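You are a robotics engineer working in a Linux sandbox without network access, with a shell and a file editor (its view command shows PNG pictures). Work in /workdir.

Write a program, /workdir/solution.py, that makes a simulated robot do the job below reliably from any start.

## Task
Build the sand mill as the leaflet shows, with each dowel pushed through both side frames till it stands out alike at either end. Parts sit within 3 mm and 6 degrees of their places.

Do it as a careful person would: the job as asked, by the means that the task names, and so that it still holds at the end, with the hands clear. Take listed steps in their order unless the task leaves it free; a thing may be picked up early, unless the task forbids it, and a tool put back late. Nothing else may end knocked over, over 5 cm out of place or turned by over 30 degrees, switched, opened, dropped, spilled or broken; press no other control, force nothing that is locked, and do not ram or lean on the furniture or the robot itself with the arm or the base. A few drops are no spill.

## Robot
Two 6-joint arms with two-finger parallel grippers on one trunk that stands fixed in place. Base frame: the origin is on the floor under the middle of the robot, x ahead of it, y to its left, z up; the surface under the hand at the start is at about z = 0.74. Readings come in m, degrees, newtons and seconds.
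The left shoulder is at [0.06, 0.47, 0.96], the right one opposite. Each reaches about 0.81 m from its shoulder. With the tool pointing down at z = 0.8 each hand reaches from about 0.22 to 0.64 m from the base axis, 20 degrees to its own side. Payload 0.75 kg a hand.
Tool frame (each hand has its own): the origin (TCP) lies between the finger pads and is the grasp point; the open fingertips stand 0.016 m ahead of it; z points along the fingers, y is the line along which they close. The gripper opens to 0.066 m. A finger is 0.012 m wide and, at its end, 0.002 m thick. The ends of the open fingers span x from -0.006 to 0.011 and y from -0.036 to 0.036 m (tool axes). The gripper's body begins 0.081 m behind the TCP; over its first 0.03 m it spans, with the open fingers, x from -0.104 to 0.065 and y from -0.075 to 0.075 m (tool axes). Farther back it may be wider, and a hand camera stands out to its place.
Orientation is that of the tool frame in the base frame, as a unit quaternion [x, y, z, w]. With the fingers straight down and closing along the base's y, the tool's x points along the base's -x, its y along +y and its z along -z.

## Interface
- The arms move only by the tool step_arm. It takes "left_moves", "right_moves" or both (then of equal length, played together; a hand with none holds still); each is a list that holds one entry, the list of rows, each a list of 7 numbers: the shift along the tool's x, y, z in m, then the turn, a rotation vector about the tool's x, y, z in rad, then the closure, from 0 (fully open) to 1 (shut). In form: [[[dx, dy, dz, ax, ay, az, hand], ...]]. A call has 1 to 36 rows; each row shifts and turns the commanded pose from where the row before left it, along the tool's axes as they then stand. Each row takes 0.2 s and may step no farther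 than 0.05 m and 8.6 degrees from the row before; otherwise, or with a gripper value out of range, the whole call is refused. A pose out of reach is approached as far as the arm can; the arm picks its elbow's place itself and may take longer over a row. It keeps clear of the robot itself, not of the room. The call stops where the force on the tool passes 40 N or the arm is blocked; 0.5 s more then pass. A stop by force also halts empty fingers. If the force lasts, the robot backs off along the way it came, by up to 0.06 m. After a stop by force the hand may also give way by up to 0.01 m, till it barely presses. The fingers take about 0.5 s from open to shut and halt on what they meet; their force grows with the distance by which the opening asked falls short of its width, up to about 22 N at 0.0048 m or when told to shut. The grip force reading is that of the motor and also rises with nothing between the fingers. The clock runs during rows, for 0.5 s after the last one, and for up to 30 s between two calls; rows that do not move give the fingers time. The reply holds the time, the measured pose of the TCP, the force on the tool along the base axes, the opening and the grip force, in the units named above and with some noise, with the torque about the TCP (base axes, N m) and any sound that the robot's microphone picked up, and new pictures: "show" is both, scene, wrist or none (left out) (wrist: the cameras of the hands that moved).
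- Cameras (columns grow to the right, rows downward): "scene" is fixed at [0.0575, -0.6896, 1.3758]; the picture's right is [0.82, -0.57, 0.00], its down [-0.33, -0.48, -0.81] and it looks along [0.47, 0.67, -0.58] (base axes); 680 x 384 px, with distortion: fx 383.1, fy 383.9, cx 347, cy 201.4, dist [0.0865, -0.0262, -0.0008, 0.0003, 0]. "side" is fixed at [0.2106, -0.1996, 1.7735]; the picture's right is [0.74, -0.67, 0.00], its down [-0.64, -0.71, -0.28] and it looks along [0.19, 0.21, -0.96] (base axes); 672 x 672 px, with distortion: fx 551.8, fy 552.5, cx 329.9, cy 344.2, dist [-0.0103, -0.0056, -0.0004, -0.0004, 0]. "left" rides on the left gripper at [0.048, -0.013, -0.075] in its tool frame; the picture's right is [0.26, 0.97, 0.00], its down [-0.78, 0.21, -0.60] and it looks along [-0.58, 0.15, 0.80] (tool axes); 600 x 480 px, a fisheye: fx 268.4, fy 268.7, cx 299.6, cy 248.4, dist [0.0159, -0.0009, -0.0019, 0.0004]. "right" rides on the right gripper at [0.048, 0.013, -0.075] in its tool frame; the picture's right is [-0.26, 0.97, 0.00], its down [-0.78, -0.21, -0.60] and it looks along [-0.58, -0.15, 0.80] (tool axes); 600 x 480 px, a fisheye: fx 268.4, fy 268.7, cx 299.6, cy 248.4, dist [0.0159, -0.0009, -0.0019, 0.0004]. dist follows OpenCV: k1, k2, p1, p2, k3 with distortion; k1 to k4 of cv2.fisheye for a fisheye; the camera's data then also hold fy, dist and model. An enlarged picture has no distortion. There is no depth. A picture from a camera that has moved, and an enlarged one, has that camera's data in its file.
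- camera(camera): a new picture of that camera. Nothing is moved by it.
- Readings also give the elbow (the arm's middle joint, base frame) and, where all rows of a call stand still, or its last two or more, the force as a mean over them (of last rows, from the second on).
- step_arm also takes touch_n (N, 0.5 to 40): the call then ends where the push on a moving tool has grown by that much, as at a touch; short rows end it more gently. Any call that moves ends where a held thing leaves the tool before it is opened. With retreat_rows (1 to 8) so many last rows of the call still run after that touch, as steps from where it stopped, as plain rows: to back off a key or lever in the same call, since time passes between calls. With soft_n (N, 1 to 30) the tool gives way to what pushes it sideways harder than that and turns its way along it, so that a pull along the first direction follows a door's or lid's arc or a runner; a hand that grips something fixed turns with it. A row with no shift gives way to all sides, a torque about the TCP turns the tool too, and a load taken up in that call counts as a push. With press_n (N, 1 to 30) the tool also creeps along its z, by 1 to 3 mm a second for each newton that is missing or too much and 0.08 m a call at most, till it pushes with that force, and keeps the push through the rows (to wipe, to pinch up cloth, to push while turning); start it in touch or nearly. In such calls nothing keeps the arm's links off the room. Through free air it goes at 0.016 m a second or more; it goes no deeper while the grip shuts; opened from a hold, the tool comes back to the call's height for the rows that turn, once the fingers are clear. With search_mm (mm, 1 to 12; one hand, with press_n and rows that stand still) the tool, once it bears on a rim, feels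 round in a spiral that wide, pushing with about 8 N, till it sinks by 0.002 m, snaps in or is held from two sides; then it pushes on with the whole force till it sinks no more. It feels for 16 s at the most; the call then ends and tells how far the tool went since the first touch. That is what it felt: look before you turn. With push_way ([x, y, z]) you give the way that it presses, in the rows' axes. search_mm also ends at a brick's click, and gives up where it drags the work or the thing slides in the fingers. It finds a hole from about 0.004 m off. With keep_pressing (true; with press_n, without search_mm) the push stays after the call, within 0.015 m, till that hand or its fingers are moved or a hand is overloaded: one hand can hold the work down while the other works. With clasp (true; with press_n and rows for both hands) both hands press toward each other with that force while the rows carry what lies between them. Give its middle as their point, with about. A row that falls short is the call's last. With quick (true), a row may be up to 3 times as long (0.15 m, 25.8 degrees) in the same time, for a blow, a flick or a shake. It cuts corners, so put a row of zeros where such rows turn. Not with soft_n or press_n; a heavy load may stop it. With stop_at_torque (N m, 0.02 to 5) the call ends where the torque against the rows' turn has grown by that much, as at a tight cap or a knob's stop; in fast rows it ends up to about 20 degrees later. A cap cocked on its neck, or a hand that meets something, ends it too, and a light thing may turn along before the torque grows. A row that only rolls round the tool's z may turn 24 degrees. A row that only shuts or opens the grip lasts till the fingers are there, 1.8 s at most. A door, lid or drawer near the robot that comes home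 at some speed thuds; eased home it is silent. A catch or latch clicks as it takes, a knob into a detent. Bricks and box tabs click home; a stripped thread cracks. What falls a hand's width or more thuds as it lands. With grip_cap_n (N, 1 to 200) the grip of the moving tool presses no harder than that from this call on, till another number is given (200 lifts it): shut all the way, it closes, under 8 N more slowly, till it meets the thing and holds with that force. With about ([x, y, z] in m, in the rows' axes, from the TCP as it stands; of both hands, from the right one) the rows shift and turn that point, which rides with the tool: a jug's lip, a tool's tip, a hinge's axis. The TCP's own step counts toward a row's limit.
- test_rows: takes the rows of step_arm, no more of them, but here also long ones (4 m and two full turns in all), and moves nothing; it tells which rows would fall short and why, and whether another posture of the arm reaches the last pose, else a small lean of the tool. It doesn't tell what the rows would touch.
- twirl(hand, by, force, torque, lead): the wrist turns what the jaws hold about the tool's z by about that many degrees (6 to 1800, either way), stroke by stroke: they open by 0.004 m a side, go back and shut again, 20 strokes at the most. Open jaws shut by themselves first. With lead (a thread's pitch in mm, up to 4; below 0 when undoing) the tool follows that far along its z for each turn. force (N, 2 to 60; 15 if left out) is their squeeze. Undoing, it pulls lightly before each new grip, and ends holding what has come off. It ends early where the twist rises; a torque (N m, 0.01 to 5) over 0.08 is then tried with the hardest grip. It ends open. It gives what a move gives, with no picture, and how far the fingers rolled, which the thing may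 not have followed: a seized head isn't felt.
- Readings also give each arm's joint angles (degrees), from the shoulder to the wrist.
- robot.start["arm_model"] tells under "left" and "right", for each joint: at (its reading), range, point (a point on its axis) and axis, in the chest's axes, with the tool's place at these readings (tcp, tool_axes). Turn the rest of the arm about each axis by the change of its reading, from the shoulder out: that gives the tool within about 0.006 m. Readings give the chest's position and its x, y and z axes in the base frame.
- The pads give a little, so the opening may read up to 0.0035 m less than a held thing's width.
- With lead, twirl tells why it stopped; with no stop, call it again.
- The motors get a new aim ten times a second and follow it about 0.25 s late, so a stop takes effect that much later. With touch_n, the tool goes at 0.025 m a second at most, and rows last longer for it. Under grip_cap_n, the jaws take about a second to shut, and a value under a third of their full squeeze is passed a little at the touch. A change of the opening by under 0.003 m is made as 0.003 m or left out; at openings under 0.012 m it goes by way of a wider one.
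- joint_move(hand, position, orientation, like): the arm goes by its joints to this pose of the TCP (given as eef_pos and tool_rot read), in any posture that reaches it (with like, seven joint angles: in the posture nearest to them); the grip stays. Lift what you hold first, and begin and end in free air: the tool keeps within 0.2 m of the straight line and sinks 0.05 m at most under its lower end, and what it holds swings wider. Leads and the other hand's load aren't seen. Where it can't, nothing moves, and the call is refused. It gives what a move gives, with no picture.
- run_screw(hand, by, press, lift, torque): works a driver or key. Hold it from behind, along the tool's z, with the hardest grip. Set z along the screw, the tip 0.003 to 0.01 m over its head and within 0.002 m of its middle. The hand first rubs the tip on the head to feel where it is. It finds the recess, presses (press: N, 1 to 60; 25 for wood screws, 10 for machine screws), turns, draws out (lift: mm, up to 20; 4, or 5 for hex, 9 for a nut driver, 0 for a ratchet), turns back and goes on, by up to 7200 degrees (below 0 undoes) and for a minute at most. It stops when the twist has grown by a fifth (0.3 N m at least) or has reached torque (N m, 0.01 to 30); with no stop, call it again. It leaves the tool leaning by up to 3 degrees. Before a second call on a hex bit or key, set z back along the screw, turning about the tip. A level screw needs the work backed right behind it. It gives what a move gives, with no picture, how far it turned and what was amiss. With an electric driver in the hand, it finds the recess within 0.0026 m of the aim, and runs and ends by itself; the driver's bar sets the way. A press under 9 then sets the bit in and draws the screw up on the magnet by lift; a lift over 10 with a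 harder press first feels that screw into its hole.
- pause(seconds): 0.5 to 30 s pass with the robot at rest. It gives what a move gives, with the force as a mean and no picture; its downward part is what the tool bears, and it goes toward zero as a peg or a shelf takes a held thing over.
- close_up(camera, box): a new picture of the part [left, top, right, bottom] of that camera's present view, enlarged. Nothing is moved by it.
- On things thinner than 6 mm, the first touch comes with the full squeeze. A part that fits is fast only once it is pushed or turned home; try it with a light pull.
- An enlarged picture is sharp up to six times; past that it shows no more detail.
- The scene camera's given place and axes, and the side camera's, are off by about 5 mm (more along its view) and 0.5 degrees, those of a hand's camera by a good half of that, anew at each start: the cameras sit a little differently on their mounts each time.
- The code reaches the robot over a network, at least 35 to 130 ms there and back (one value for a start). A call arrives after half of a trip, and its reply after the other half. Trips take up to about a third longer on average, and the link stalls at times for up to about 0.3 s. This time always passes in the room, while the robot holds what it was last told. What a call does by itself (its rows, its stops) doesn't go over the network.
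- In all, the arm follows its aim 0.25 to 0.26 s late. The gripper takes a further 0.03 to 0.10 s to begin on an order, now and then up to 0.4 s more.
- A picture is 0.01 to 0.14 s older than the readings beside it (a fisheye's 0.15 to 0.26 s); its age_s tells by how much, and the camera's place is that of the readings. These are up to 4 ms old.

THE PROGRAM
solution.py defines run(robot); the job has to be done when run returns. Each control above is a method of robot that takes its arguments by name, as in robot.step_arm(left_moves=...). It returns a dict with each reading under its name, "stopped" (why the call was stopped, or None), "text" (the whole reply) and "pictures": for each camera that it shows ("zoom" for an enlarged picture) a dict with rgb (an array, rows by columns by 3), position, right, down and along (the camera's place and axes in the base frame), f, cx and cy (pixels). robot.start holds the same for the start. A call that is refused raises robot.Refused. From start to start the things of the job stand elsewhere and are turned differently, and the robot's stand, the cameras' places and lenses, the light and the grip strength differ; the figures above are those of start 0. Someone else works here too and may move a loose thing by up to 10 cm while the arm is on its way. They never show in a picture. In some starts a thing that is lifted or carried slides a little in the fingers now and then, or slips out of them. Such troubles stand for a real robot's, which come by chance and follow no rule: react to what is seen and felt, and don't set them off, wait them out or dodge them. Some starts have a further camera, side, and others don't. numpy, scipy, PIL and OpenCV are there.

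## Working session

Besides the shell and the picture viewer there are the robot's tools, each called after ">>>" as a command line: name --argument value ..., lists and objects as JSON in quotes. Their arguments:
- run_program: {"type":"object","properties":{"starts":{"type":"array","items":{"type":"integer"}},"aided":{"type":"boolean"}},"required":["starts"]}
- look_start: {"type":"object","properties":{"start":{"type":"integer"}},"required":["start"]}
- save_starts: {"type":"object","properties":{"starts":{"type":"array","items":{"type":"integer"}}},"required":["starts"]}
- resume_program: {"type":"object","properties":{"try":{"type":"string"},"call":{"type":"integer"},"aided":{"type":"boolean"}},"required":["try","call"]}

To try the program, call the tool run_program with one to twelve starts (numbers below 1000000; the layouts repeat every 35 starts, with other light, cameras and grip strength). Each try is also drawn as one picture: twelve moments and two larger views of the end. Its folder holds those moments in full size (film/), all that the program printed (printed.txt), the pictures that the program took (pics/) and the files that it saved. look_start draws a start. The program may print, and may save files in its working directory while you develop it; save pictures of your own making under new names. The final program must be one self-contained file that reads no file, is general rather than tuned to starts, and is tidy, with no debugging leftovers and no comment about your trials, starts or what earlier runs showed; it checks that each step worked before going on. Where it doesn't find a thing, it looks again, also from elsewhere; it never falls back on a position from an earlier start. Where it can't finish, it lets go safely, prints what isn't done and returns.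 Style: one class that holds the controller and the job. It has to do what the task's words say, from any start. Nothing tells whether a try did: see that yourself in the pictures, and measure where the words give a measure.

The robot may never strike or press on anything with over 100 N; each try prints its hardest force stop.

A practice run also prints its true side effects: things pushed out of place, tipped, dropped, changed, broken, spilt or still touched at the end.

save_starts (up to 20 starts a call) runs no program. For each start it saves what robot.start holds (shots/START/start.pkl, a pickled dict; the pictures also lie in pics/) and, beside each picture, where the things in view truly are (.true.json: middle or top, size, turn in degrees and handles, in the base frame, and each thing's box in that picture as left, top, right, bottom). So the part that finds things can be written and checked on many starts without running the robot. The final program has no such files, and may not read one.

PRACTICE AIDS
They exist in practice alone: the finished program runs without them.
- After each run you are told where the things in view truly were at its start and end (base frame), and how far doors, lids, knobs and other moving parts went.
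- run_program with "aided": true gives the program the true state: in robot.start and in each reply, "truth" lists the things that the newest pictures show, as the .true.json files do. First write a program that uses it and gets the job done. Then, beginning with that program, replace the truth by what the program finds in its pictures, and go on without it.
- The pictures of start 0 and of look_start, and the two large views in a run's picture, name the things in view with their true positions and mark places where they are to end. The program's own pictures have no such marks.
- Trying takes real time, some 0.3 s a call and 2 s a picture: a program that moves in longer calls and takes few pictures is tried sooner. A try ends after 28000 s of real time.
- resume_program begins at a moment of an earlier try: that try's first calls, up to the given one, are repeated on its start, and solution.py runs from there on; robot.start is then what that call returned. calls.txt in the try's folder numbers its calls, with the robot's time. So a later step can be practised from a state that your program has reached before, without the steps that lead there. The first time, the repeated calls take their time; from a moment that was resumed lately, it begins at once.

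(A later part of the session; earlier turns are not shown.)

```bash
cd /workdir && cat src/h_handle.py src/g_plan.py
```

```text
    # ------------------------------------------------------------ handling parts

    def travel(self, hand, stops):
        for stop in stops:
            path = between(self.q[hand], stop, 16)
            narrow = self.gaps(hand, path, self.obstacles(hand)).min() < 0.7 * CLEARANCE
            self.follow(hand, path[1:], 0.5 if narrow or self.held(hand) in WHEELS else 1)

    def go(self, hand, goal, make_way=True):
        """Moves an arm through free air to a posture. The other arm steps aside if it has to."""
        if np.allclose(goal, self.q[hand], atol=0.7 * DEG):
            return
        if not np.isfinite(goal).all():
            raise Setback(f"the {hand} arm is too short")
        stops = self.route(hand, goal, 1 if make_way else 3)
        if stops is None and make_way:
            self.step_aside(OTHER[hand], hand_shapes(hand, self.tool(hand, goal), FULL_OPENING))
            stops = self.route(hand, goal)
        if stops is None:
            raise Setback(f"the {hand} arm finds no way")
        self.travel(hand, stops)

    def step_aside(self, hand, keep_clear=()):
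        """Takes an arm out of the other's way. A load stays over the table, on the arm's own side."""
        if hand in self.firm:
            return
        if not self.held(hand):
            return self.go(hand, PARKED[hand], False)
        places = self.dice.uniform((0.25, 0.15, 0.82), (0.55, 0.55, 1.05), (600, 3)) * [1, SIDE[hand], 1]
        q = self.joints(hand, pose(places, spin(2, self.dice.normal(0, 0.6, 600)) @ self.place(hand)[:3, :3]))
        q = q[np.isfinite(strain(q))]
        gap = self.gaps(hand, q, self.obstacles(hand, more=keep_clear))
        cost = strain(q) + self.load_risk(hand, q) + 0.5 * np.abs(q - self.q[hand]).max(1) - 50 * gap
        cost -= 8 * SIDE[hand] * self.tool(hand, q)[:, 1, 3]
        self.go(hand, q[cost.argmin()], False)

    def clear_for(self, hand, tools, opening):
        """Has the other arm step aside if it is near these poses of the tool."""
        other = OTHER[hand]
        if self.gaps(hand, self.joints(hand, tools), boxes_of(self.arm_shapes(other)), opening).min() < 1.5 * CLEARANCE:
            self.step_aside(other, [shape for tool in tools for shape in hand_shapes(hand, tool, FULL_OPENING)])

    def watch(self, hand, focus, names, keep_clear=()):
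        """Brings a hand to where it sees these parts well. False if it finds no such place."""
        if self.closure[hand] and not self.held(hand):
            self.set_opening(hand, FULL_OPENING)
        for k, q in enumerate(self.viewpoints(hand, focus, names, keep_clear)[:5]):
            stops = [] if np.allclose(q, self.q[hand], atol=0.7 * DEG) else self.route(hand, q, 1 + k // 2)
            if stops is not None:
                self.travel(hand, stops)
                return True
        return False

    def grip(self, hand, name, hold, grasp, askew=np.eye(4)):
        """Goes to a part, looking at it on the way in, and shuts the fingers on it."""
        width = HOLDS[self.kind[name]]["width"][hold]
        opening = min(width + SLACK, FULL_OPENING)
        back = self.joints(hand, self.place(name) @ grasp @ shift(z=-60))
        wide = self.gaps(hand, back, self.obstacles(hand), FULL_OPENING) > 8 * MM
        self.set_opening(hand, FULL_OPENING if wide else opening)
        self.go(hand, back, self.parent[name] not in HANDS)
        if not self.look(hand, name, close=True)[0]:
            raise Setback(f"the {name} isn't where it was", name)
        self.set_opening(hand, opening)
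        self.line(hand, self.place(name) @ grasp @ shift(z=-20), 0.5)
        if self.look(hand, name)[0] is False:
            raise Setback(f"the {name} isn't where it was", name)
        self.trim(hand, self.place(name) @ grasp, 1.5)
        self.set_opening(hand, 0, 4)
        if not width - 5 < self.opening[hand] < width + 7:
            raise Setback(f"the fingers missed the {name}", name)
        self.attach(name, hand)
        self.hold[hand], self.gripped[hand] = hold, self.opening[hand]
        square = grasp @ inv(askew)
        self.local[name] = exp(log(self.local[name] @ square) * [1, 0, 1, 0, 1, 0]) @ inv(square)
        self.loosen(name, spread(1, 1.5))
        if name in self.dowels and grasp[1, 3] > 0:
            self.turn_round(name)

    def check_hold(self, hand, mm=1.0, degrees=1.5):
        """Measures anew how the part lies in the fingers."""
        name = self.held(hand)
        self.loosen(name, self.slip(name, mm, degrees))
        if self.look(hand, name)[0] is False:
            raise Setback(f"the {name} has slipped", name)

    def pick(self, hand, name, hold, grasp, askew):
        self.clear_for(hand, self.place(name) @ grasp @ shift(z=[0, -60]), FULL_OPENING)
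        self.grip(hand, name, hold, grasp, askew)
        height = self.place(name)[2, 3] + LIFT
        for _ in range(2):
            if self.place(name)[2, 3] < height - 7 * MM:
                self.line(hand, pose((height - self.place(name)[2, 3]) * Z) @ self.place(hand), 0.2, False)
                self.check_hold(hand, 2, 3)

    def draw_back(self, hand, length):
        """Draws the tool straight back by so many millimetres, or as far as the arm can."""
        tools = self.place(hand) @ shift(z=-np.linspace(0, length, 12))
        q = self.joints(hand, tools)
        reach = np.cumprod(np.abs(np.diff(q, axis=0)).max(1) < 15 * DEG).sum()
        self.line(hand, tools[reach], 0.4)

    def let_go(self, hand, parent, back=50, steady=None):
        """Opens the fingers and draws them back. Loose between them, a part is first steadied at that pose."""
        name, width = self.held(hand), self.opening[hand] + 1
        tool = None if steady is None else self.bring(hand, steady)
        self.attach(name, parent)
        if steady is not None:
            self.set_opening(hand, width + 3.5)
            self.trim(hand, pose(2 * MM * Z) @ tool, 1.0, 0.1)
            self.local[name] = inv(self.place(parent)) @ steady
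        self.set_opening(hand, width + SLACK, 3)
        self.draw_back(hand, back)
        self.loosen(name, spread(0.7, 1))

    def hand_over(self, giver, value):
        """Passes a part to the other hand, in the air over the table."""
        name, taker = self.held(giver), OTHER[giver]
        kind, boxes = self.kind[name], self.obstacles(but=[name])
        cost = self.passes(kind, giver, inv(self.local[name]), self.opening[giver] + 1, value[taker])
        best = np.argsort(cost, None)[:min(24, np.isfinite(cost).sum())]
        turns, takes = np.unravel_index(best, cost.shape)
        grasps = symmetries(kind, 15)[turns] @ HOLDS[kind]["tool"][takes]
        places = pose(self.dice.uniform((0.26, -0.25, 0.8), (0.55, 0.25, 1.1), (12000, 3)),
                      Rotation.random(12000, self.dice).as_matrix())
        giving = self.joints(giver, places @ inv(self.local[name]) @ shift(z=[[0], [-50]]))
        ease = strain(giving).mean(0) + 0.3 * np.nan_to_num(np.abs(giving[0] - self.q[giver]).max(1))
        some = np.argsort(ease)[:min(2000, np.isfinite(ease).sum())]
        places, giving = places[some], giving[:, some]
        taking = self.joints(taker, places[:, None] @ grasps @ shift(z=[[[0]], [[-60]]]))
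        total = (ease[some] + 0.8 * self.load_risk(giver, giving[0]))[:, None] + strain(taking).mean(0) + cost.ravel()[best]
        total += 0.2 * np.nan_to_num(np.abs(taking[0] - PARKED[taker]).max(-1))
        total += np.where(np.abs(taking[0] - taking[1]).max(-1) < 30 * DEG, 0, np.inf)
        order = np.argsort(total, None)[:min(3000, np.isfinite(total).sum())]
        for first in range(0, len(order), 100):
            k, g = np.unravel_index(order[first:first + 100], total.shape)
            gap = np.minimum(self.gaps(giver, giving[:, k], boxes), self.gaps(taker, taking[:, k, g], boxes, FULL_OPENING))
            clear = np.flatnonzero(gap.min(0) > 1.3 * CLEARANCE)
            if len(clear):
                k, g = k[clear[0]], g[clear[0]]
                break
        else:
            raise Setback(f"the {name} can't be passed on")
        self.clear_for(giver, self.tool(giver, giving[:, k]), None)
        self.go(giver, giving[0, k])
        self.check_hold(giver)
        self.grip(taker, name, takes[g], grasps[g])
        self.set_opening(giver, self.opening[giver] + SLACK + 1, 3)
        self.draw_back(giver, 50)
        self.check_hold(taker, 2, 4)

    def fetch(self, name, value):
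        """Gets a part into a hand in one of the holds that are worth most. Gives the hand."""
        kind, free = self.kind[name], [hand for hand in HANDS if self.held(hand) in (None, name)]
        ahead = self.with_passes(kind, value, 2 * (len(free) - 1))
        if self.parent[name] not in HANDS:
            cost, hand, *grasp = self.best_grasp(name, ahead, free)
            if np.isinf(cost) and len(free) < 2:
                self.empty_hands()
                return self.fetch(name, value)
            if np.isinf(cost):
                raise Setback(f"the {name} is out of reach", name)
            self.pick(hand, name, *grasp)
        for rounds in (1, 0) if len(free) == 2 else ():
            hand = self.parent[name]
            if self.hold[hand] is None or value[hand][self.hold[hand]] > ahead[hand][self.hold[hand]]:
                ahead = self.with_passes(kind, value, rounds)
                self.hand_over(hand, ahead)
        return self.parent[name]

    def move(self, name, spots, costs=0):
        """Sets a part down on the table, at the handiest of these poses."""
        hand = self.fetch(name, self.worth(name, spots, LIFT * Z, extra=costs))
        goals = spots[:, None] @ symmetries(self.kind[name])
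        cost = self.efforts(hand, self.bring(hand, goals), self.opening[hand] + 1, np.reshape(costs, (-1, 1)),
                            self.obstacles(but=[name]), LIFT * Z)
        if np.isinf(cost.min()):
            self.hold[hand] = None
            raise Setback(f"there is no room to set the {name} down")
        goal = goals[np.unravel_index(cost.argmin(), cost.shape)]
        tools = self.bring(hand, shift(z=[0, 35]) @ goal)
        self.clear_for(hand, tools, None)
        self.go(hand, self.joints(hand, tools[1]))
        self.check_hold(hand)
        self.line(hand, self.bring(hand, shift(z=7) @ goal), 0.3)
        self.line(hand, self.bring(hand, shift(z=-1) @ goal), 0.1, False)
        self.let_go(hand, None)
        self.ground(name, 12)
        self.loosen(name, self.jolt(name) / 4)
        if self.look(hand, name, close=True)[0] is False:
            raise Setback(f"the {name} didn't stay where it was put", name)

    def put_aside(self, name, taker=None):
        """Sets a part down in a free place that the work doesn't need; for a taker, where that hand can pick it up."""
        kind = self.kind[name]
        rest, turn, _ = RESTING[kind][kind in ("frame", "deck", "dowel")]
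        x, y, turns = np.meshgrid(np.arange(240, 640, 25), np.arange(-500, 501, 25), np.arange(0, 2 * turn + 1, 30)[:-1 if turn else 1])
        spots = shift(x.ravel(), y.ravel(), TABLE_TOP / MM) @ about(2, turns.ravel()) @ rest
        points = apply(spots, SHAPES[kind]["points"])
        gap = box_gaps(points, boxes_of(self.things([name]) + self.reserved)).min(1)
        costs = 3 * np.maximum(1 - gap / 0.07, 0) ** 2 + 2 * norm(spots[:, :2, 3] - self.place(name)[:2, 3])
        costs[(gap < 0.02) | ~within(self.table, points, 0.04).all(1)] = np.inf
        tools = spots[:, None] @ symmetries(kind, 30) @ HOLDS[kind]["tool"][0]
        costs += np.min([strain(self.joints(hand, tools)) - 2 * tools[..., 2, 2] + 2 for hand in ([taker] if taker else HANDS)], (0, 2))
        some = np.argsort(costs)[:min(600, np.isfinite(costs).sum()):6]
        if taker:
            costs[some] += self.efforts(taker, tools[some], HOLDS[kind]["width"][0], 0, self.obstacles(but=[name]), LIFT * Z).min(1)
        self.move(name, spots[some], costs[some])

    def lay_down(self, hand):
        """Lets go of a load just above a free part of the table, whichever way it lies in the fingers."""
        name, count = self.held(hand), 3000
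        tools = pointing(*self.dice.uniform((-180, 0, -180), (180, 90, 180), (count, 3)).T)
        points = apply(tools @ self.local[name], SHAPES[self.kind[name]]["points"])
        places = np.c_[self.dice.uniform((0.25, -0.5), (0.6, 0.5), (count, 2)), TABLE_TOP + 6 * MM - points[..., 2].min(1)]
        tools = pose(places) @ tools
        q = self.joints(hand, shift(z=[[0], [40]]) @ tools)
        some = np.flatnonzero(np.isfinite(strain(q)).all(0))
        gap = box_gaps(points[some] + places[some, None], boxes_of(self.things([name]) + self.reserved)).min(1)
        cost = strain(q[0, some]) + self.load_risk(hand, q[0, some]) + 20 * places[some, 2] - 60 * gap
        cost[self.gaps(hand, q[0, some], self.obstacles(hand, [name]), self.opening[hand] + SLACK) < 8 * MM] += 100
        self.go(hand, q[1, some[cost.argmin()]])
        self.line(hand, tools[some[cost.argmin()]], 0.2, False)
        self.let_go(hand, None)

    # ------------------------------------------------------------ finding room

    def things(self, but=(), held_by=None):
        """The shapes of all that stands on the table, and of what that hand holds."""
        return [(SHAPES[kind], self.place(name)) for name, kind in self.kind.items()
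                if name not in but and (self.parent[name] not in HANDS or self.parent[name] == held_by)]

    def surroundings(self, hand=None, but=()):
        """The shapes of the furniture and the things, and, for a hand, of the other arm and its load.
        Before the table has been looked over, all is taken to be filled up to a height."""
        shapes = [(FURNITURE, np.eye(4)), *self.things(but, OTHER.get(hand))]
        return shapes + ([(UNKNOWN, shift(z=self.unknown)), *self.arm_shapes(OTHER[hand])] if hand else [])

    def obstacles(self, hand=None, but=(), more=()):
        return boxes_of([*self.surroundings(hand, but), *more])

    def gaps(self, hand, q, boxes, opening=None):
        """For each posture, how near the arm comes to the boxes: as it is now, or empty and opened so far."""
        balls, load = hand_balls(hand, self.opening[hand] if opening is None else opening), self.held(hand)
        if load and opening is None:
            points = apply(self.local[load], SHAPES[self.kind[load]]["points"])
            balls = np.vstack([balls, np.c_[points, np.zeros(len(points))]])
        _, elbow, wrist, T = chain(q + self.offsets[hand])
        forearm = elbow[..., None, :] + np.linspace(0, 0.85, 6)[:, None] * (wrist - elbow)[..., None, :]
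        points = apply(self.place(hand + " stand"), np.concatenate([apply(T, balls[:, :3]), forearm], -2))
        return (box_gaps(points, boxes) - np.r_[balls[:, 3], [0.04] * 6]).min(-1)

    def load_risk(self, hand, q):
        """What it would cost if a load slipped in these postures: from high up, by the table's edge, or onto the mill."""
        name = self.held(hand)
        if name is None:
            return np.zeros(q.shape[:-1])
        points = apply(self.tool(hand, q) @ self.local[name], SHAPES[self.kind[name]]["points"].mean(0))
        edge = (points[..., :2] @ self.table[:, :2].T + self.table[:, 2]).max(-1)
        risk = 4 * np.clip(1 + edge / 0.1, 0, 2) ** 2 + np.maximum(points[..., 2] - TABLE_TOP, 0) * (20 if name in WHEELS else 8)
        if self.fitted:
            beside = (np.abs(apply(inv(self.place("base")), points)[..., :2]) - [0.1, 0.055]).max(-1)
            risk += 3 * np.clip(1 - beside / 0.05, 0, 1)
        return risk

    def waypoints(self, hand, ends, count):
        """Postures that a way between two might lead by: near either one, or somewhere between them."""
        tools = self.tool(hand, ends)
        up, back = np.array([(25, 0), (50, 0), (90, 0), (150, 0), (0, 50), (50, 70)]).T[..., None]
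        near = (shift(z=up) @ tools @ shift(z=-back)).reshape(-1, 4, 4)
        share = np.clip(self.dice.uniform(-0.4, 1.4, (2, count, 1)), 0, 1)
        mixed = ends[0] + share[0] * (ends[1] - ends[0])
        mixed += self.dice.normal(0, 1, (count, 6)) * self.dice.uniform(0, 1, (count, 1)) * [20, 10, 15, 15, 15, 30] * DEG
        places = tools[0, :3, 3] + share[1] * (tools[1] - tools[0])[:3, 3] + self.dice.normal(0, 0.06, (count, 3)) * [1, 1, 0]
        places[:, 2] += self.dice.uniform(0, 0.25, count)
        turned = pose(places, self.tool(hand, mixed)[:, :3, :3])
        mixed[:, 1] -= self.dice.uniform(5, 50, count) * DEG
        nodes = np.vstack([self.joints(hand, np.concatenate([near, turned])), mixed[:count // 2], PARKED[hand]])
        return nodes[np.isfinite(strain(nodes))]

    def route(self, hand, goal, rounds=3):
        """Postures to go by, so that the arm keeps its distance all the way; None if none are found.
        Close to either end it may be about as near to a thing as it is there."""
        ends, groups = np.array([self.q[hand], goal]), {}
        for shape in self.surroundings(hand):
            room = self.gaps(hand, ends, boxes_of([shape])).clip(max=CLEARANCE + 2 * MM)
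            groups.setdefault(tuple(room // (4 * MM)), []).append(shape)
        tools, groups = self.tool(hand, ends), [(boxes, self.gaps(hand, ends, boxes)) for boxes in map(boxes_of, groups.values())]

        def clear(q):
            apart = norm((self.tool(hand, q)[:, None] - tools)[..., :3, :] @ [0.05, 0.05, 0.05, 1])
            return np.all([*(self.gaps(hand, q, boxes) > (room - give + slope * apart).min(1).clip(max=clearance)
                             for boxes, room in groups),
                           self.load_risk(hand, q) < self.load_risk(hand, ends).max() + daring,
                           wrist_reach(q) > min(wrist_reach(ends).min(), 0.07) - 0.01], 0)

        for count, give, slope, clearance, daring in ROUTE_ROUNDS[:rounds]:
            nodes = self.waypoints(hand, ends, count)
            nodes = np.vstack([ends, nodes[clear(nodes)]])
            lengths, middles = (np.abs(nodes - nodes[:, None]) * [3, 3, 2, 1, 1, 1]).max(-1) + 0.5, (nodes + nodes[:, None]) / 2
            risk, centres = self.load_risk(hand, middles), forward(middles)[..., :3, 3]
            costs = lengths * (1 + risk + (risk.diagonal() + risk.diagonal()[:, None]) / 2)
            places = centres.diagonal().T
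            samples, checked = np.float32([centres, (centres + places) / 2, (centres + places[:, None]) / 2]), set()
            for _ in range(count):
                distances, before = dijkstra(costs, indices=1, return_predecessors=True)
                if np.isinf(distances[0]):
                    break
                stops = [0]
                while stops[-1] != 1:
                    stops.append(before[stops[-1]])
                legs = {*zip(stops, stops[1:])}
                for a, b in legs - checked:
                    path = between(nodes[a], nodes[b], int(lengths[a, b] * 12))
                    blocked = path[~clear(path)]
                    if len(blocked):
                        # Other legs that lead past the same place are likely to be blocked too.
                        near = norm(samples - np.float32(forward(blocked[len(blocked) // 2])[:3, 3])).min(0)
                        costs *= 1 + 0.5 * np.exp(-(near / 0.05) ** 2)
                        costs[a, b] = costs[b, a] = np.inf
                    else:
                        checked.add((a, b))
                if legs <= checked:
                    return nodes[stops[1:]]
        return None

    def efforts(self, hand, tools, widths, extra, boxes, away):
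        """The cost of working at each tool pose: with open fingers from behind, and laden along `away`."""
        backs = tools @ shift(z=-np.array([0, 20, 60]).reshape((3,) + (1,) * (tools.ndim - 2)))
        q = self.joints(hand, np.concatenate([backs, (pose(backing(tools, away)) @ tools)[None]]))
        cost = strain(q).mean(0) + extra + 0.6 * (1 + tools[..., 2, 2])
        cost[~(np.abs(q - q[0]).max((0, -1)) < 40 * DEG) | (backs[2, ..., 2, 3] < TABLE_TOP + 0.02)] = np.inf
        cost[cost > np.sort(cost, None)[:1500][-1]] = np.inf
        widths = np.broadcast_to(widths, cost.shape)
        for width in np.unique(widths[np.isfinite(cost)]):
            some = np.isfinite(cost) & (widths == width)
            gap = self.gaps(hand, q[:, some], boxes, min(width + SLACK, FULL_OPENING)).min(0)
            cost[some] += np.where(gap > -2 * MM, 2 * np.maximum(1 - gap / (6 * MM), 0) ** 2 + 8 * (gap < 0.5 * MM), np.inf)
        return cost

    def scatter(self, hand, tools):
        """A cost for the finest work: the straighter the elbow, the less exactly the arm comes to rest."""
        return 6 * np.nan_to_num(np.maximum(75 * DEG - self.joints(hand, tools)[..., 2], 0) / (30 * DEG)) ** 2

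    def worth(self, name, targets, away, hands=HANDS, extra=0):
        """For each hand and hold, the cost of putting the part at the best of these targets."""
        kind = self.kind[name]
        holds, boxes = HOLDS[kind], self.obstacles(but=[name])
        tools = targets[:, None, None] @ symmetries(kind)[:, None] @ holds["tool"]
        extra = np.reshape(extra, (-1, 1, 1)) + holds["cost"]
        return {hand: self.efforts(hand, tools, holds["width"], extra + (0 if hand in hands else np.inf), boxes, away)
                .min((0, 1)) for hand in HANDS}

    def passes(self, kind, giver, tool, width, value):
        """The cost of each hold (symmetry by hold) for the hand that takes over from one at that tool pose."""
        holds, boxes = HOLDS[kind], boxes_of(hand_shapes(giver, tool, width + SLACK))
        tools = symmetries(kind, 15)[:, None] @ holds["tool"]
        cost = np.zeros(tools.shape[:2]) + value + holds["cost"] / 2
        for j in np.flatnonzero(np.isfinite(value)):
            balls = hand_balls(OTHER[giver], min(holds["width"][j] + SLACK, FULL_OPENING))
            gap = (box_gaps(apply(tools[:, j], balls[:, :3]), boxes) - balls[:, 3]).min(-1)
            cost[:, j] += np.where(gap > 12 * MM, 4 + 2 * np.maximum(1 - gap / 0.05, 0), np.inf)
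        return cost

    def with_passes(self, kind, value, rounds):
        """The worth of each hold if the part may be passed from hand to hand first."""
        holds = HOLDS[kind]
        for _ in range(rounds):
            value = {hand: np.minimum(value[hand], holds["cost"] + [self.passes(kind, hand, tool, width, value[OTHER[hand]]).min()
                                                                    for tool, width in zip(holds["tool"], holds["width"])])
                     for hand in HANDS}
        return value

    def best_grasp(self, name, value, hands):
        """The cost, the hand, the hold and the tool's pose (in the part's axes), and how far that is askew."""
        kind = self.kind[name]
        holds, boxes = HOLDS[kind], self.obstacles()
        best = (np.inf, None, None, None, None)
        for skew in range(0, 37, 6):
            if best[0] < skew ** 2 / 12 + min((value[hand].min() for hand in hands), default=0):
                break
            reaches = holds["width"] / 2 * np.sin(skew * DEG) < 16.5 - holds["pad"][:, 2] / MM
            penalty = np.where(reaches, skew ** 2 / 12, np.inf)
            askew = pose(holds["pad"]) @ about(0, sorted({skew, -skew}))[:, None] @ pose(-holds["pad"])
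            grasps = (symmetries(kind)[:, None] @ holds["tool"])[:, None] @ askew
            for hand in hands:
                cost = self.efforts(hand, self.place(name) @ grasps, holds["width"], value[hand] + penalty, boxes, LIFT * Z)
                i, k, j = np.unravel_index(cost.argmin(), cost.shape)
                if cost[i, k, j] < best[0]:
                    best = (cost[i, k, j], hand, j, grasps[i, k, j], askew[k, j])
        return best
```

```bash
cd /workdir && cat src/d_holds.py; cat dev/x_jam.py; cat tmp/pre.py; cat tmp/exp.py; cat tmp/resume.txt; cat dev/sub.py
```

```text
# ---------------------------------------------------------------- ways to hold the parts

SLACK = 14


def pinches(points, closing, way, width, bite, tilts, cost=0.0, rolls=(0, 180)):
    """Holds that close along an axis on one of these points. The fingers come along the given way, or
    tilted about that axis, and their tips reach past the point by the bite."""
    axes = pose(turn=np.column_stack([np.cross(closing, way), closing, way]))
    pad = np.array([3.5, 0, 16 - bite])
    return [(shift(*point) @ axes @ about(1, tilt) @ about(2, roll) @ shift(*-pad), width, pad * MM, cost)
            for point in points for tilt in tilts for roll in rolls]


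def hold_set(kind, holds, axis=None, flip=None):
    """Keeps the holds in which the hand is clear of the part. A round part has an axis; flip is an axis
    about which half a turn leaves the part as it was."""
    own = boxes_of([(SHAPES[kind], np.eye(4))])
    kept = []
    for hold in holds:
        balls = hand_balls("left", min(hold[1] + SLACK, FULL_OPENING))
        if (box_gaps(apply(hold[0], balls[:, :3]), own) - balls[:, 3]).min() > 1.5 * MM:
            kept.append(hold)
    return dict(zip(("tool", "width", "pad", "cost"), map(np.array, zip(*kept))), axis=axis, flip=flip)


def symmetries(kind, step=10):
    holds = HOLDS[kind]
    turns = np.eye(4)[None] if holds["axis"] is None else about(holds["axis"], np.arange(0, 360, step))
    return turns if holds["flip"] is None else np.concatenate([turns, turns @ about(holds["flip"], 180)])


def wheel_holds(kind):
    return hold_set(kind, pinches([(0, 0, 22)], Y, -Z, 38, 6, [0], rolls=[0])
                    + pinches([(0, -16, 0)], X, Y, 56, 8, (0, 20, 40), 1), axis=1, flip=2)


def cup_holds(kind, height, bite):
    return hold_set(kind, pinches([(0, 0, height)], X, -Z, 54, bite, range(0, 181, 15)), axis=2)


# The dowel's first hold is the one that it is pushed in with: at its very end, the camera facing its tip.
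HOLDS = {
    "base": hold_set("base", pinches([(0, 37.8, -5)], Y, -Z, 36.4, 4, range(-45, 46, 15))
                     + pinches([(-25, 37.8, -5), (25, 37.8, -5)], Y, -Z, 36.4, 4, range(-45, 46, 15), 1.5)
                     + pinches([(78.3, 0, -5)], X, -Z, 47.4, 4, range(-45, 46, 15), 1.5), flip=2),
    "tray": hold_set("tray", pinches([(0, 0, 21.5)], Y, -Z, 38, 4.5, range(-60, 61, 15))
                     + pinches([(-32, 0, 21), (32, 0, 21)], Y, -Z, 38, 5, range(-60, 61, 30), 1)
                     + pinches([(52.7, 0, 23)], X, -Z, 2.6, 5, range(-45, 46, 15), 2)
                     + pinches([(-32, 0, 8), (32, 0, 8)], Y, Z, 38, 5, (-30, 0, 30), 1)
                     + pinches([(-32, 16, 13.5), (32, 16, 13.5)], Z, -Y, 27, 5, (-30, 0, 30), 1), flip=2),
    "frame": hold_set("frame", pinches([(-10, 0, 90)], Y, -Z, 6, 8, range(-30, 46, 15))
                      + pinches([(-42, 0, 92), (10, 0, 52)], Y, -Z, 6, 8, range(-30, 46, 15), 1)
                      + pinches([(-74, 0, 120), (74, 0, 120), (-74, 0, 60), (74, 0, 60)], Y, -Z, 6, 8, range(-90, 91, 45), 2)
                      + [hold for way in (Y, -Y) for hold in pinches([(5, 0, 51.5)], Z, way, 31, 1.5, (-20, 0, 20), 5)
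                         + pinches([(74, 0, 90)], X, way, 32, 1.5, (-20, 0, 20), 6)]),
    "deck": hold_set("deck", pinches([(0, 0, 3)], Y, -Z, 54, 6, range(-45, 46, 15))
                     + pinches([(-25, 0, 3), (25, 0, 3)], Y, -Z, 54, 6, range(-45, 46, 15), 1)
                     + pinches([(-14, 22, 3), (-14, -22, 3)], Y, -Z, 10.5, 4, (-20, 0, 20), 2)
                     + [hold for way in (Z, -Z) for hold in
                        pinches([(-28, 0, 3), (0, 0, 3), (28, 0, 3)], Y, way, 54, 1.5, (0,), 4)]),
    "dowel": hold_set("dowel", pinches([(0, -40.5, 0)], X, -Z, 10, 6.5, [57], rolls=[0])
                      + pinches([(0, 12, 0)], X, -Z, 10, 5, range(-30, 31, 15), 0.3)
                      + pinches([(0, 40, 0)], X, -Z, 10, 5, range(-30, 31, 15), 0.6)
                      + pinches([(0, 25, 0)], X, -Z, 10, 3, range(-30, 31, 15), 1), axis=1, flip=2),
    "yellow": wheel_holds("yellow"), "red": wheel_holds("red"),
    "hopper": cup_holds("hopper", 36, 6), "sieve": cup_holds("sieve", 14, 4)}
# The poses of the tool whose shut fingertips touch the middle of a dowel's end.
FINGERTIPS = shift(y=-48) @ pose(turn=HOLDS["dowel"]["tool"][0, :3, :3]) @ about(1, [0, -20, -10, 10]) @ shift(-8, 0, -16)
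# A dowel is gripped till it is about so many millimetres short of its place.
SHORT = 10
PUSHING = shift(y=-SHORT) @ HOLDS["dowel"]["tool"][0]
# At each new try after a stall, a dowel's rear end circles by so many millimetres.
CIRCLES = (0, 0, 1.2, 0, 1.8, 2.4, 0, 1.2, 1.8)
# A wheel waits for its dowel so many millimetres off the middle, its hub close behind the nearer frame.
HUB_REACH = 1.5
# How a frame moves as it leans by one degree in its slots.
LEANING = adjoint(shift(z=-6)) @ np.r_[0, 0, 0, X * DEG]


def straddles(xs, middle, height, opening):
    """Braces from above with open fingers: the tool's pose on the base, for a push along its y; the opening; a cost."""
    return [(shift(x, middle, height) @ about(1, tilt) @ about(0, 180) @ about(2, roll) @ shift(-3.5, 0, -16), opening, 0)
            for x in xs for tilt in range(-30, 31, 15) for roll in (0, 180)]


def props():
    """Braces with shut fingertips against the posts of the far frame."""
    tools = pointing(*np.array(np.meshgrid((-130, -110, -90, -70, -50), (60, 80), (0, 90, 180, 270))).reshape(3, -1))
    foremost = apply(tools, block(-5.5, 5.5, -2, 2, 0, 0))[..., 1].min(1)
    return [(shift(x, 28 - y, 116) @ tool @ shift(-3.5, 0, -16), 0, 2) for x in (-74, 74) for tool, y in zip(tools, foremost)]


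# Bare frames are held by two tabs, each with one finger; once the deck joins them, one touch holds both.
BRACES = {decked: [np.array(column) for column in zip(*braces)] for decked, braces in (
    (False, straddles((-74, 74), 6, 157, 45.6)), (True, straddles((-35, 0, 35), -5.3, 139, FULL_OPENING) + props()))}
exec(open('/workdir/dev/harness.py').read())
def dump():
    for n,v in(('matches',MATCHES),('pics',PICS),('servo',SERVO)): pickle.dump(v,open(n+'.pkl','wb'))
def report(m,tag,look=True):
    h=OTHER[m.holder];d,w=m.held(h),m.held(m.holder);goal=m.fitted[d]
    if look:
        m.track(h);m.loosen(w,m.slip(w,.5,2));m.look(m.holder,w)
    G=goal();D=inv(G)@m.place(d);W=inv(G)@m.place(w);ax=W[:3,1]*np.sign(W[1,1])
    Gb=pose(G[:3,3],m.place('base')[:3,:3]*np.sign(G[:3,1]@m.place('base')[:3,1])*[1,1,0]+m.place('base')[:3,:3]*[0,0,1])
    D=inv(Gb)@m.place(d);W=inv(Gb)@m.place(w);ax=W[:3,1]*np.sign(W[1,1]);H=inv(Gb)@m.place(h);K=inv(Gb)@m.place(m.holder)
    print(tag,'dowel',np.round(D[:3,3]/MM,1),'dir',np.round(D[[0,2],1]/DEG,1),'wheel',np.round(W[:3,3]/MM,1),np.round(ax[[0,2]]/DEG,1),'in %.1f'%((D[1,3]-W[1,3])/MM+68),'hand y %.1f'%(H[1,3]/MM),'lean',np.round([m.lean(f) for f in m.frames],1),'base',mmdeg(m.place('base'))[[0,1,5]],'F',np.round(np.array(m.reply[h+'_ft_force'])@Gb[:3,:3],1),np.round(np.array(m.reply[m.holder+'_ft_force'])@Gb[:3,:3],1))
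def run(robot):
    m,tag=begin(robot)
    try:
        exec(open('/workdir/tmp/exp.py').read(),globals()|{'m':m})
    except Exception as e:
        print('FAILED',repr(e),traceback.format_exc()[-600:])
    dump()
h=OTHER[m.holder];d,w=m.held(h),m.held(m.holder)
hole=('low axle','high axle')[WHEELS.index(w)]
def target(): return m.across_frames(*HOLES[hole])
roll=nearest(symmetries('dowel',5),inv(target())@m.place(d))
goal=lambda: target()@roll
m.fitted={k:(goal if k in(d,w) else None) for k in m.fitted}
m.aim=dict.fromkeys(HANDS);m.resting=dict(m.q)
report(m,'start');report(m,'start')
lead=m.leading(h)
def twist(start,end,amp,cycles=1):
    share=np.linspace(0,1,12*cycles+1)[1:]
    G=goal()
    tools=G@about(1,amp*np.sin(2*np.pi*cycles*share))@inv(G)@lead(start+(end-start)*share)
    q=m.joints(h,tools);m.send({h:aims_for(q,np.clip(np.diff(np.vstack([m.q[h],q]),axis=0)/(0.05*DEG),-1,1))[[*range(len(tools)),-1]]})
def lean_for(k,force):
    q=m.q[k];lean=COMPLIANCE*(jacobian(q)[:3].T@(force@m.place(k)[:3,:3]));return lean
def squeeze(F,rows=6):
    way=goal()[:3,1];aims={}
    share=np.minimum(np.arange(1,rows+1)/4,1)[:,None]
    for k,s in((h,1),(m.holder,-1)):
        lean=lean_for(k,s*F*way);aims[k]=aims_for(m.q[k]+share*lean,np.clip(lean/(0.3*DEG),-1,1)*np.ones((rows,1)))
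    m.send(aims)
def roll_of():
    B=m.place('base');return np.round([np.degrees(np.arctan2(*(inv(B)@m.place(n))[[2,0],0])) for n in(w,)],1)
def turn_to(a,t,n=4):
    G=goal();now=inv(G)@m.place(h)@inv(inv(G)@lead(m.to_go(d)));a0=np.degrees(np.arctan2(now[0,2],now[0,0]))
    tools=G@about(1,np.linspace(a0,a,n+1)[1:])@inv(G)@lead(t)
    q=m.joints(h,tools);m.send({h:aims_for(q,np.clip(np.diff(np.vstack([m.q[h],q]),axis=0)/(0.05*DEG),-1,1))[[*range(len(tools)),-1]]})
exec(open('/workdir/tmp/pre.py').read())
m.limit_grip(h,200);m.limit_grip(m.holder,200)
report(m,'firm')
for k in range(12):
    t=m.to_go(d)
    twist(t-1.5,t-5,12)
    report(m,'twist')
    if m.to_go(d)<19: break
/workdir/runs/042_start67/state_380_axle.pkl
def sub(f,*pairs):
    s=open(f).read()
    for a,b in zip(pairs[::2],pairs[1::2]):
        assert a in s,(f,a)
        s=s.replace(a,b)
    open(f,'w').write(s)
def cut(f,a,b,new):
    s=open(f).read();i=s.index(a);j=s.index(b,i) if b else len(s)
    open(f,'w').write(s[:i]+new+s[j:])
```

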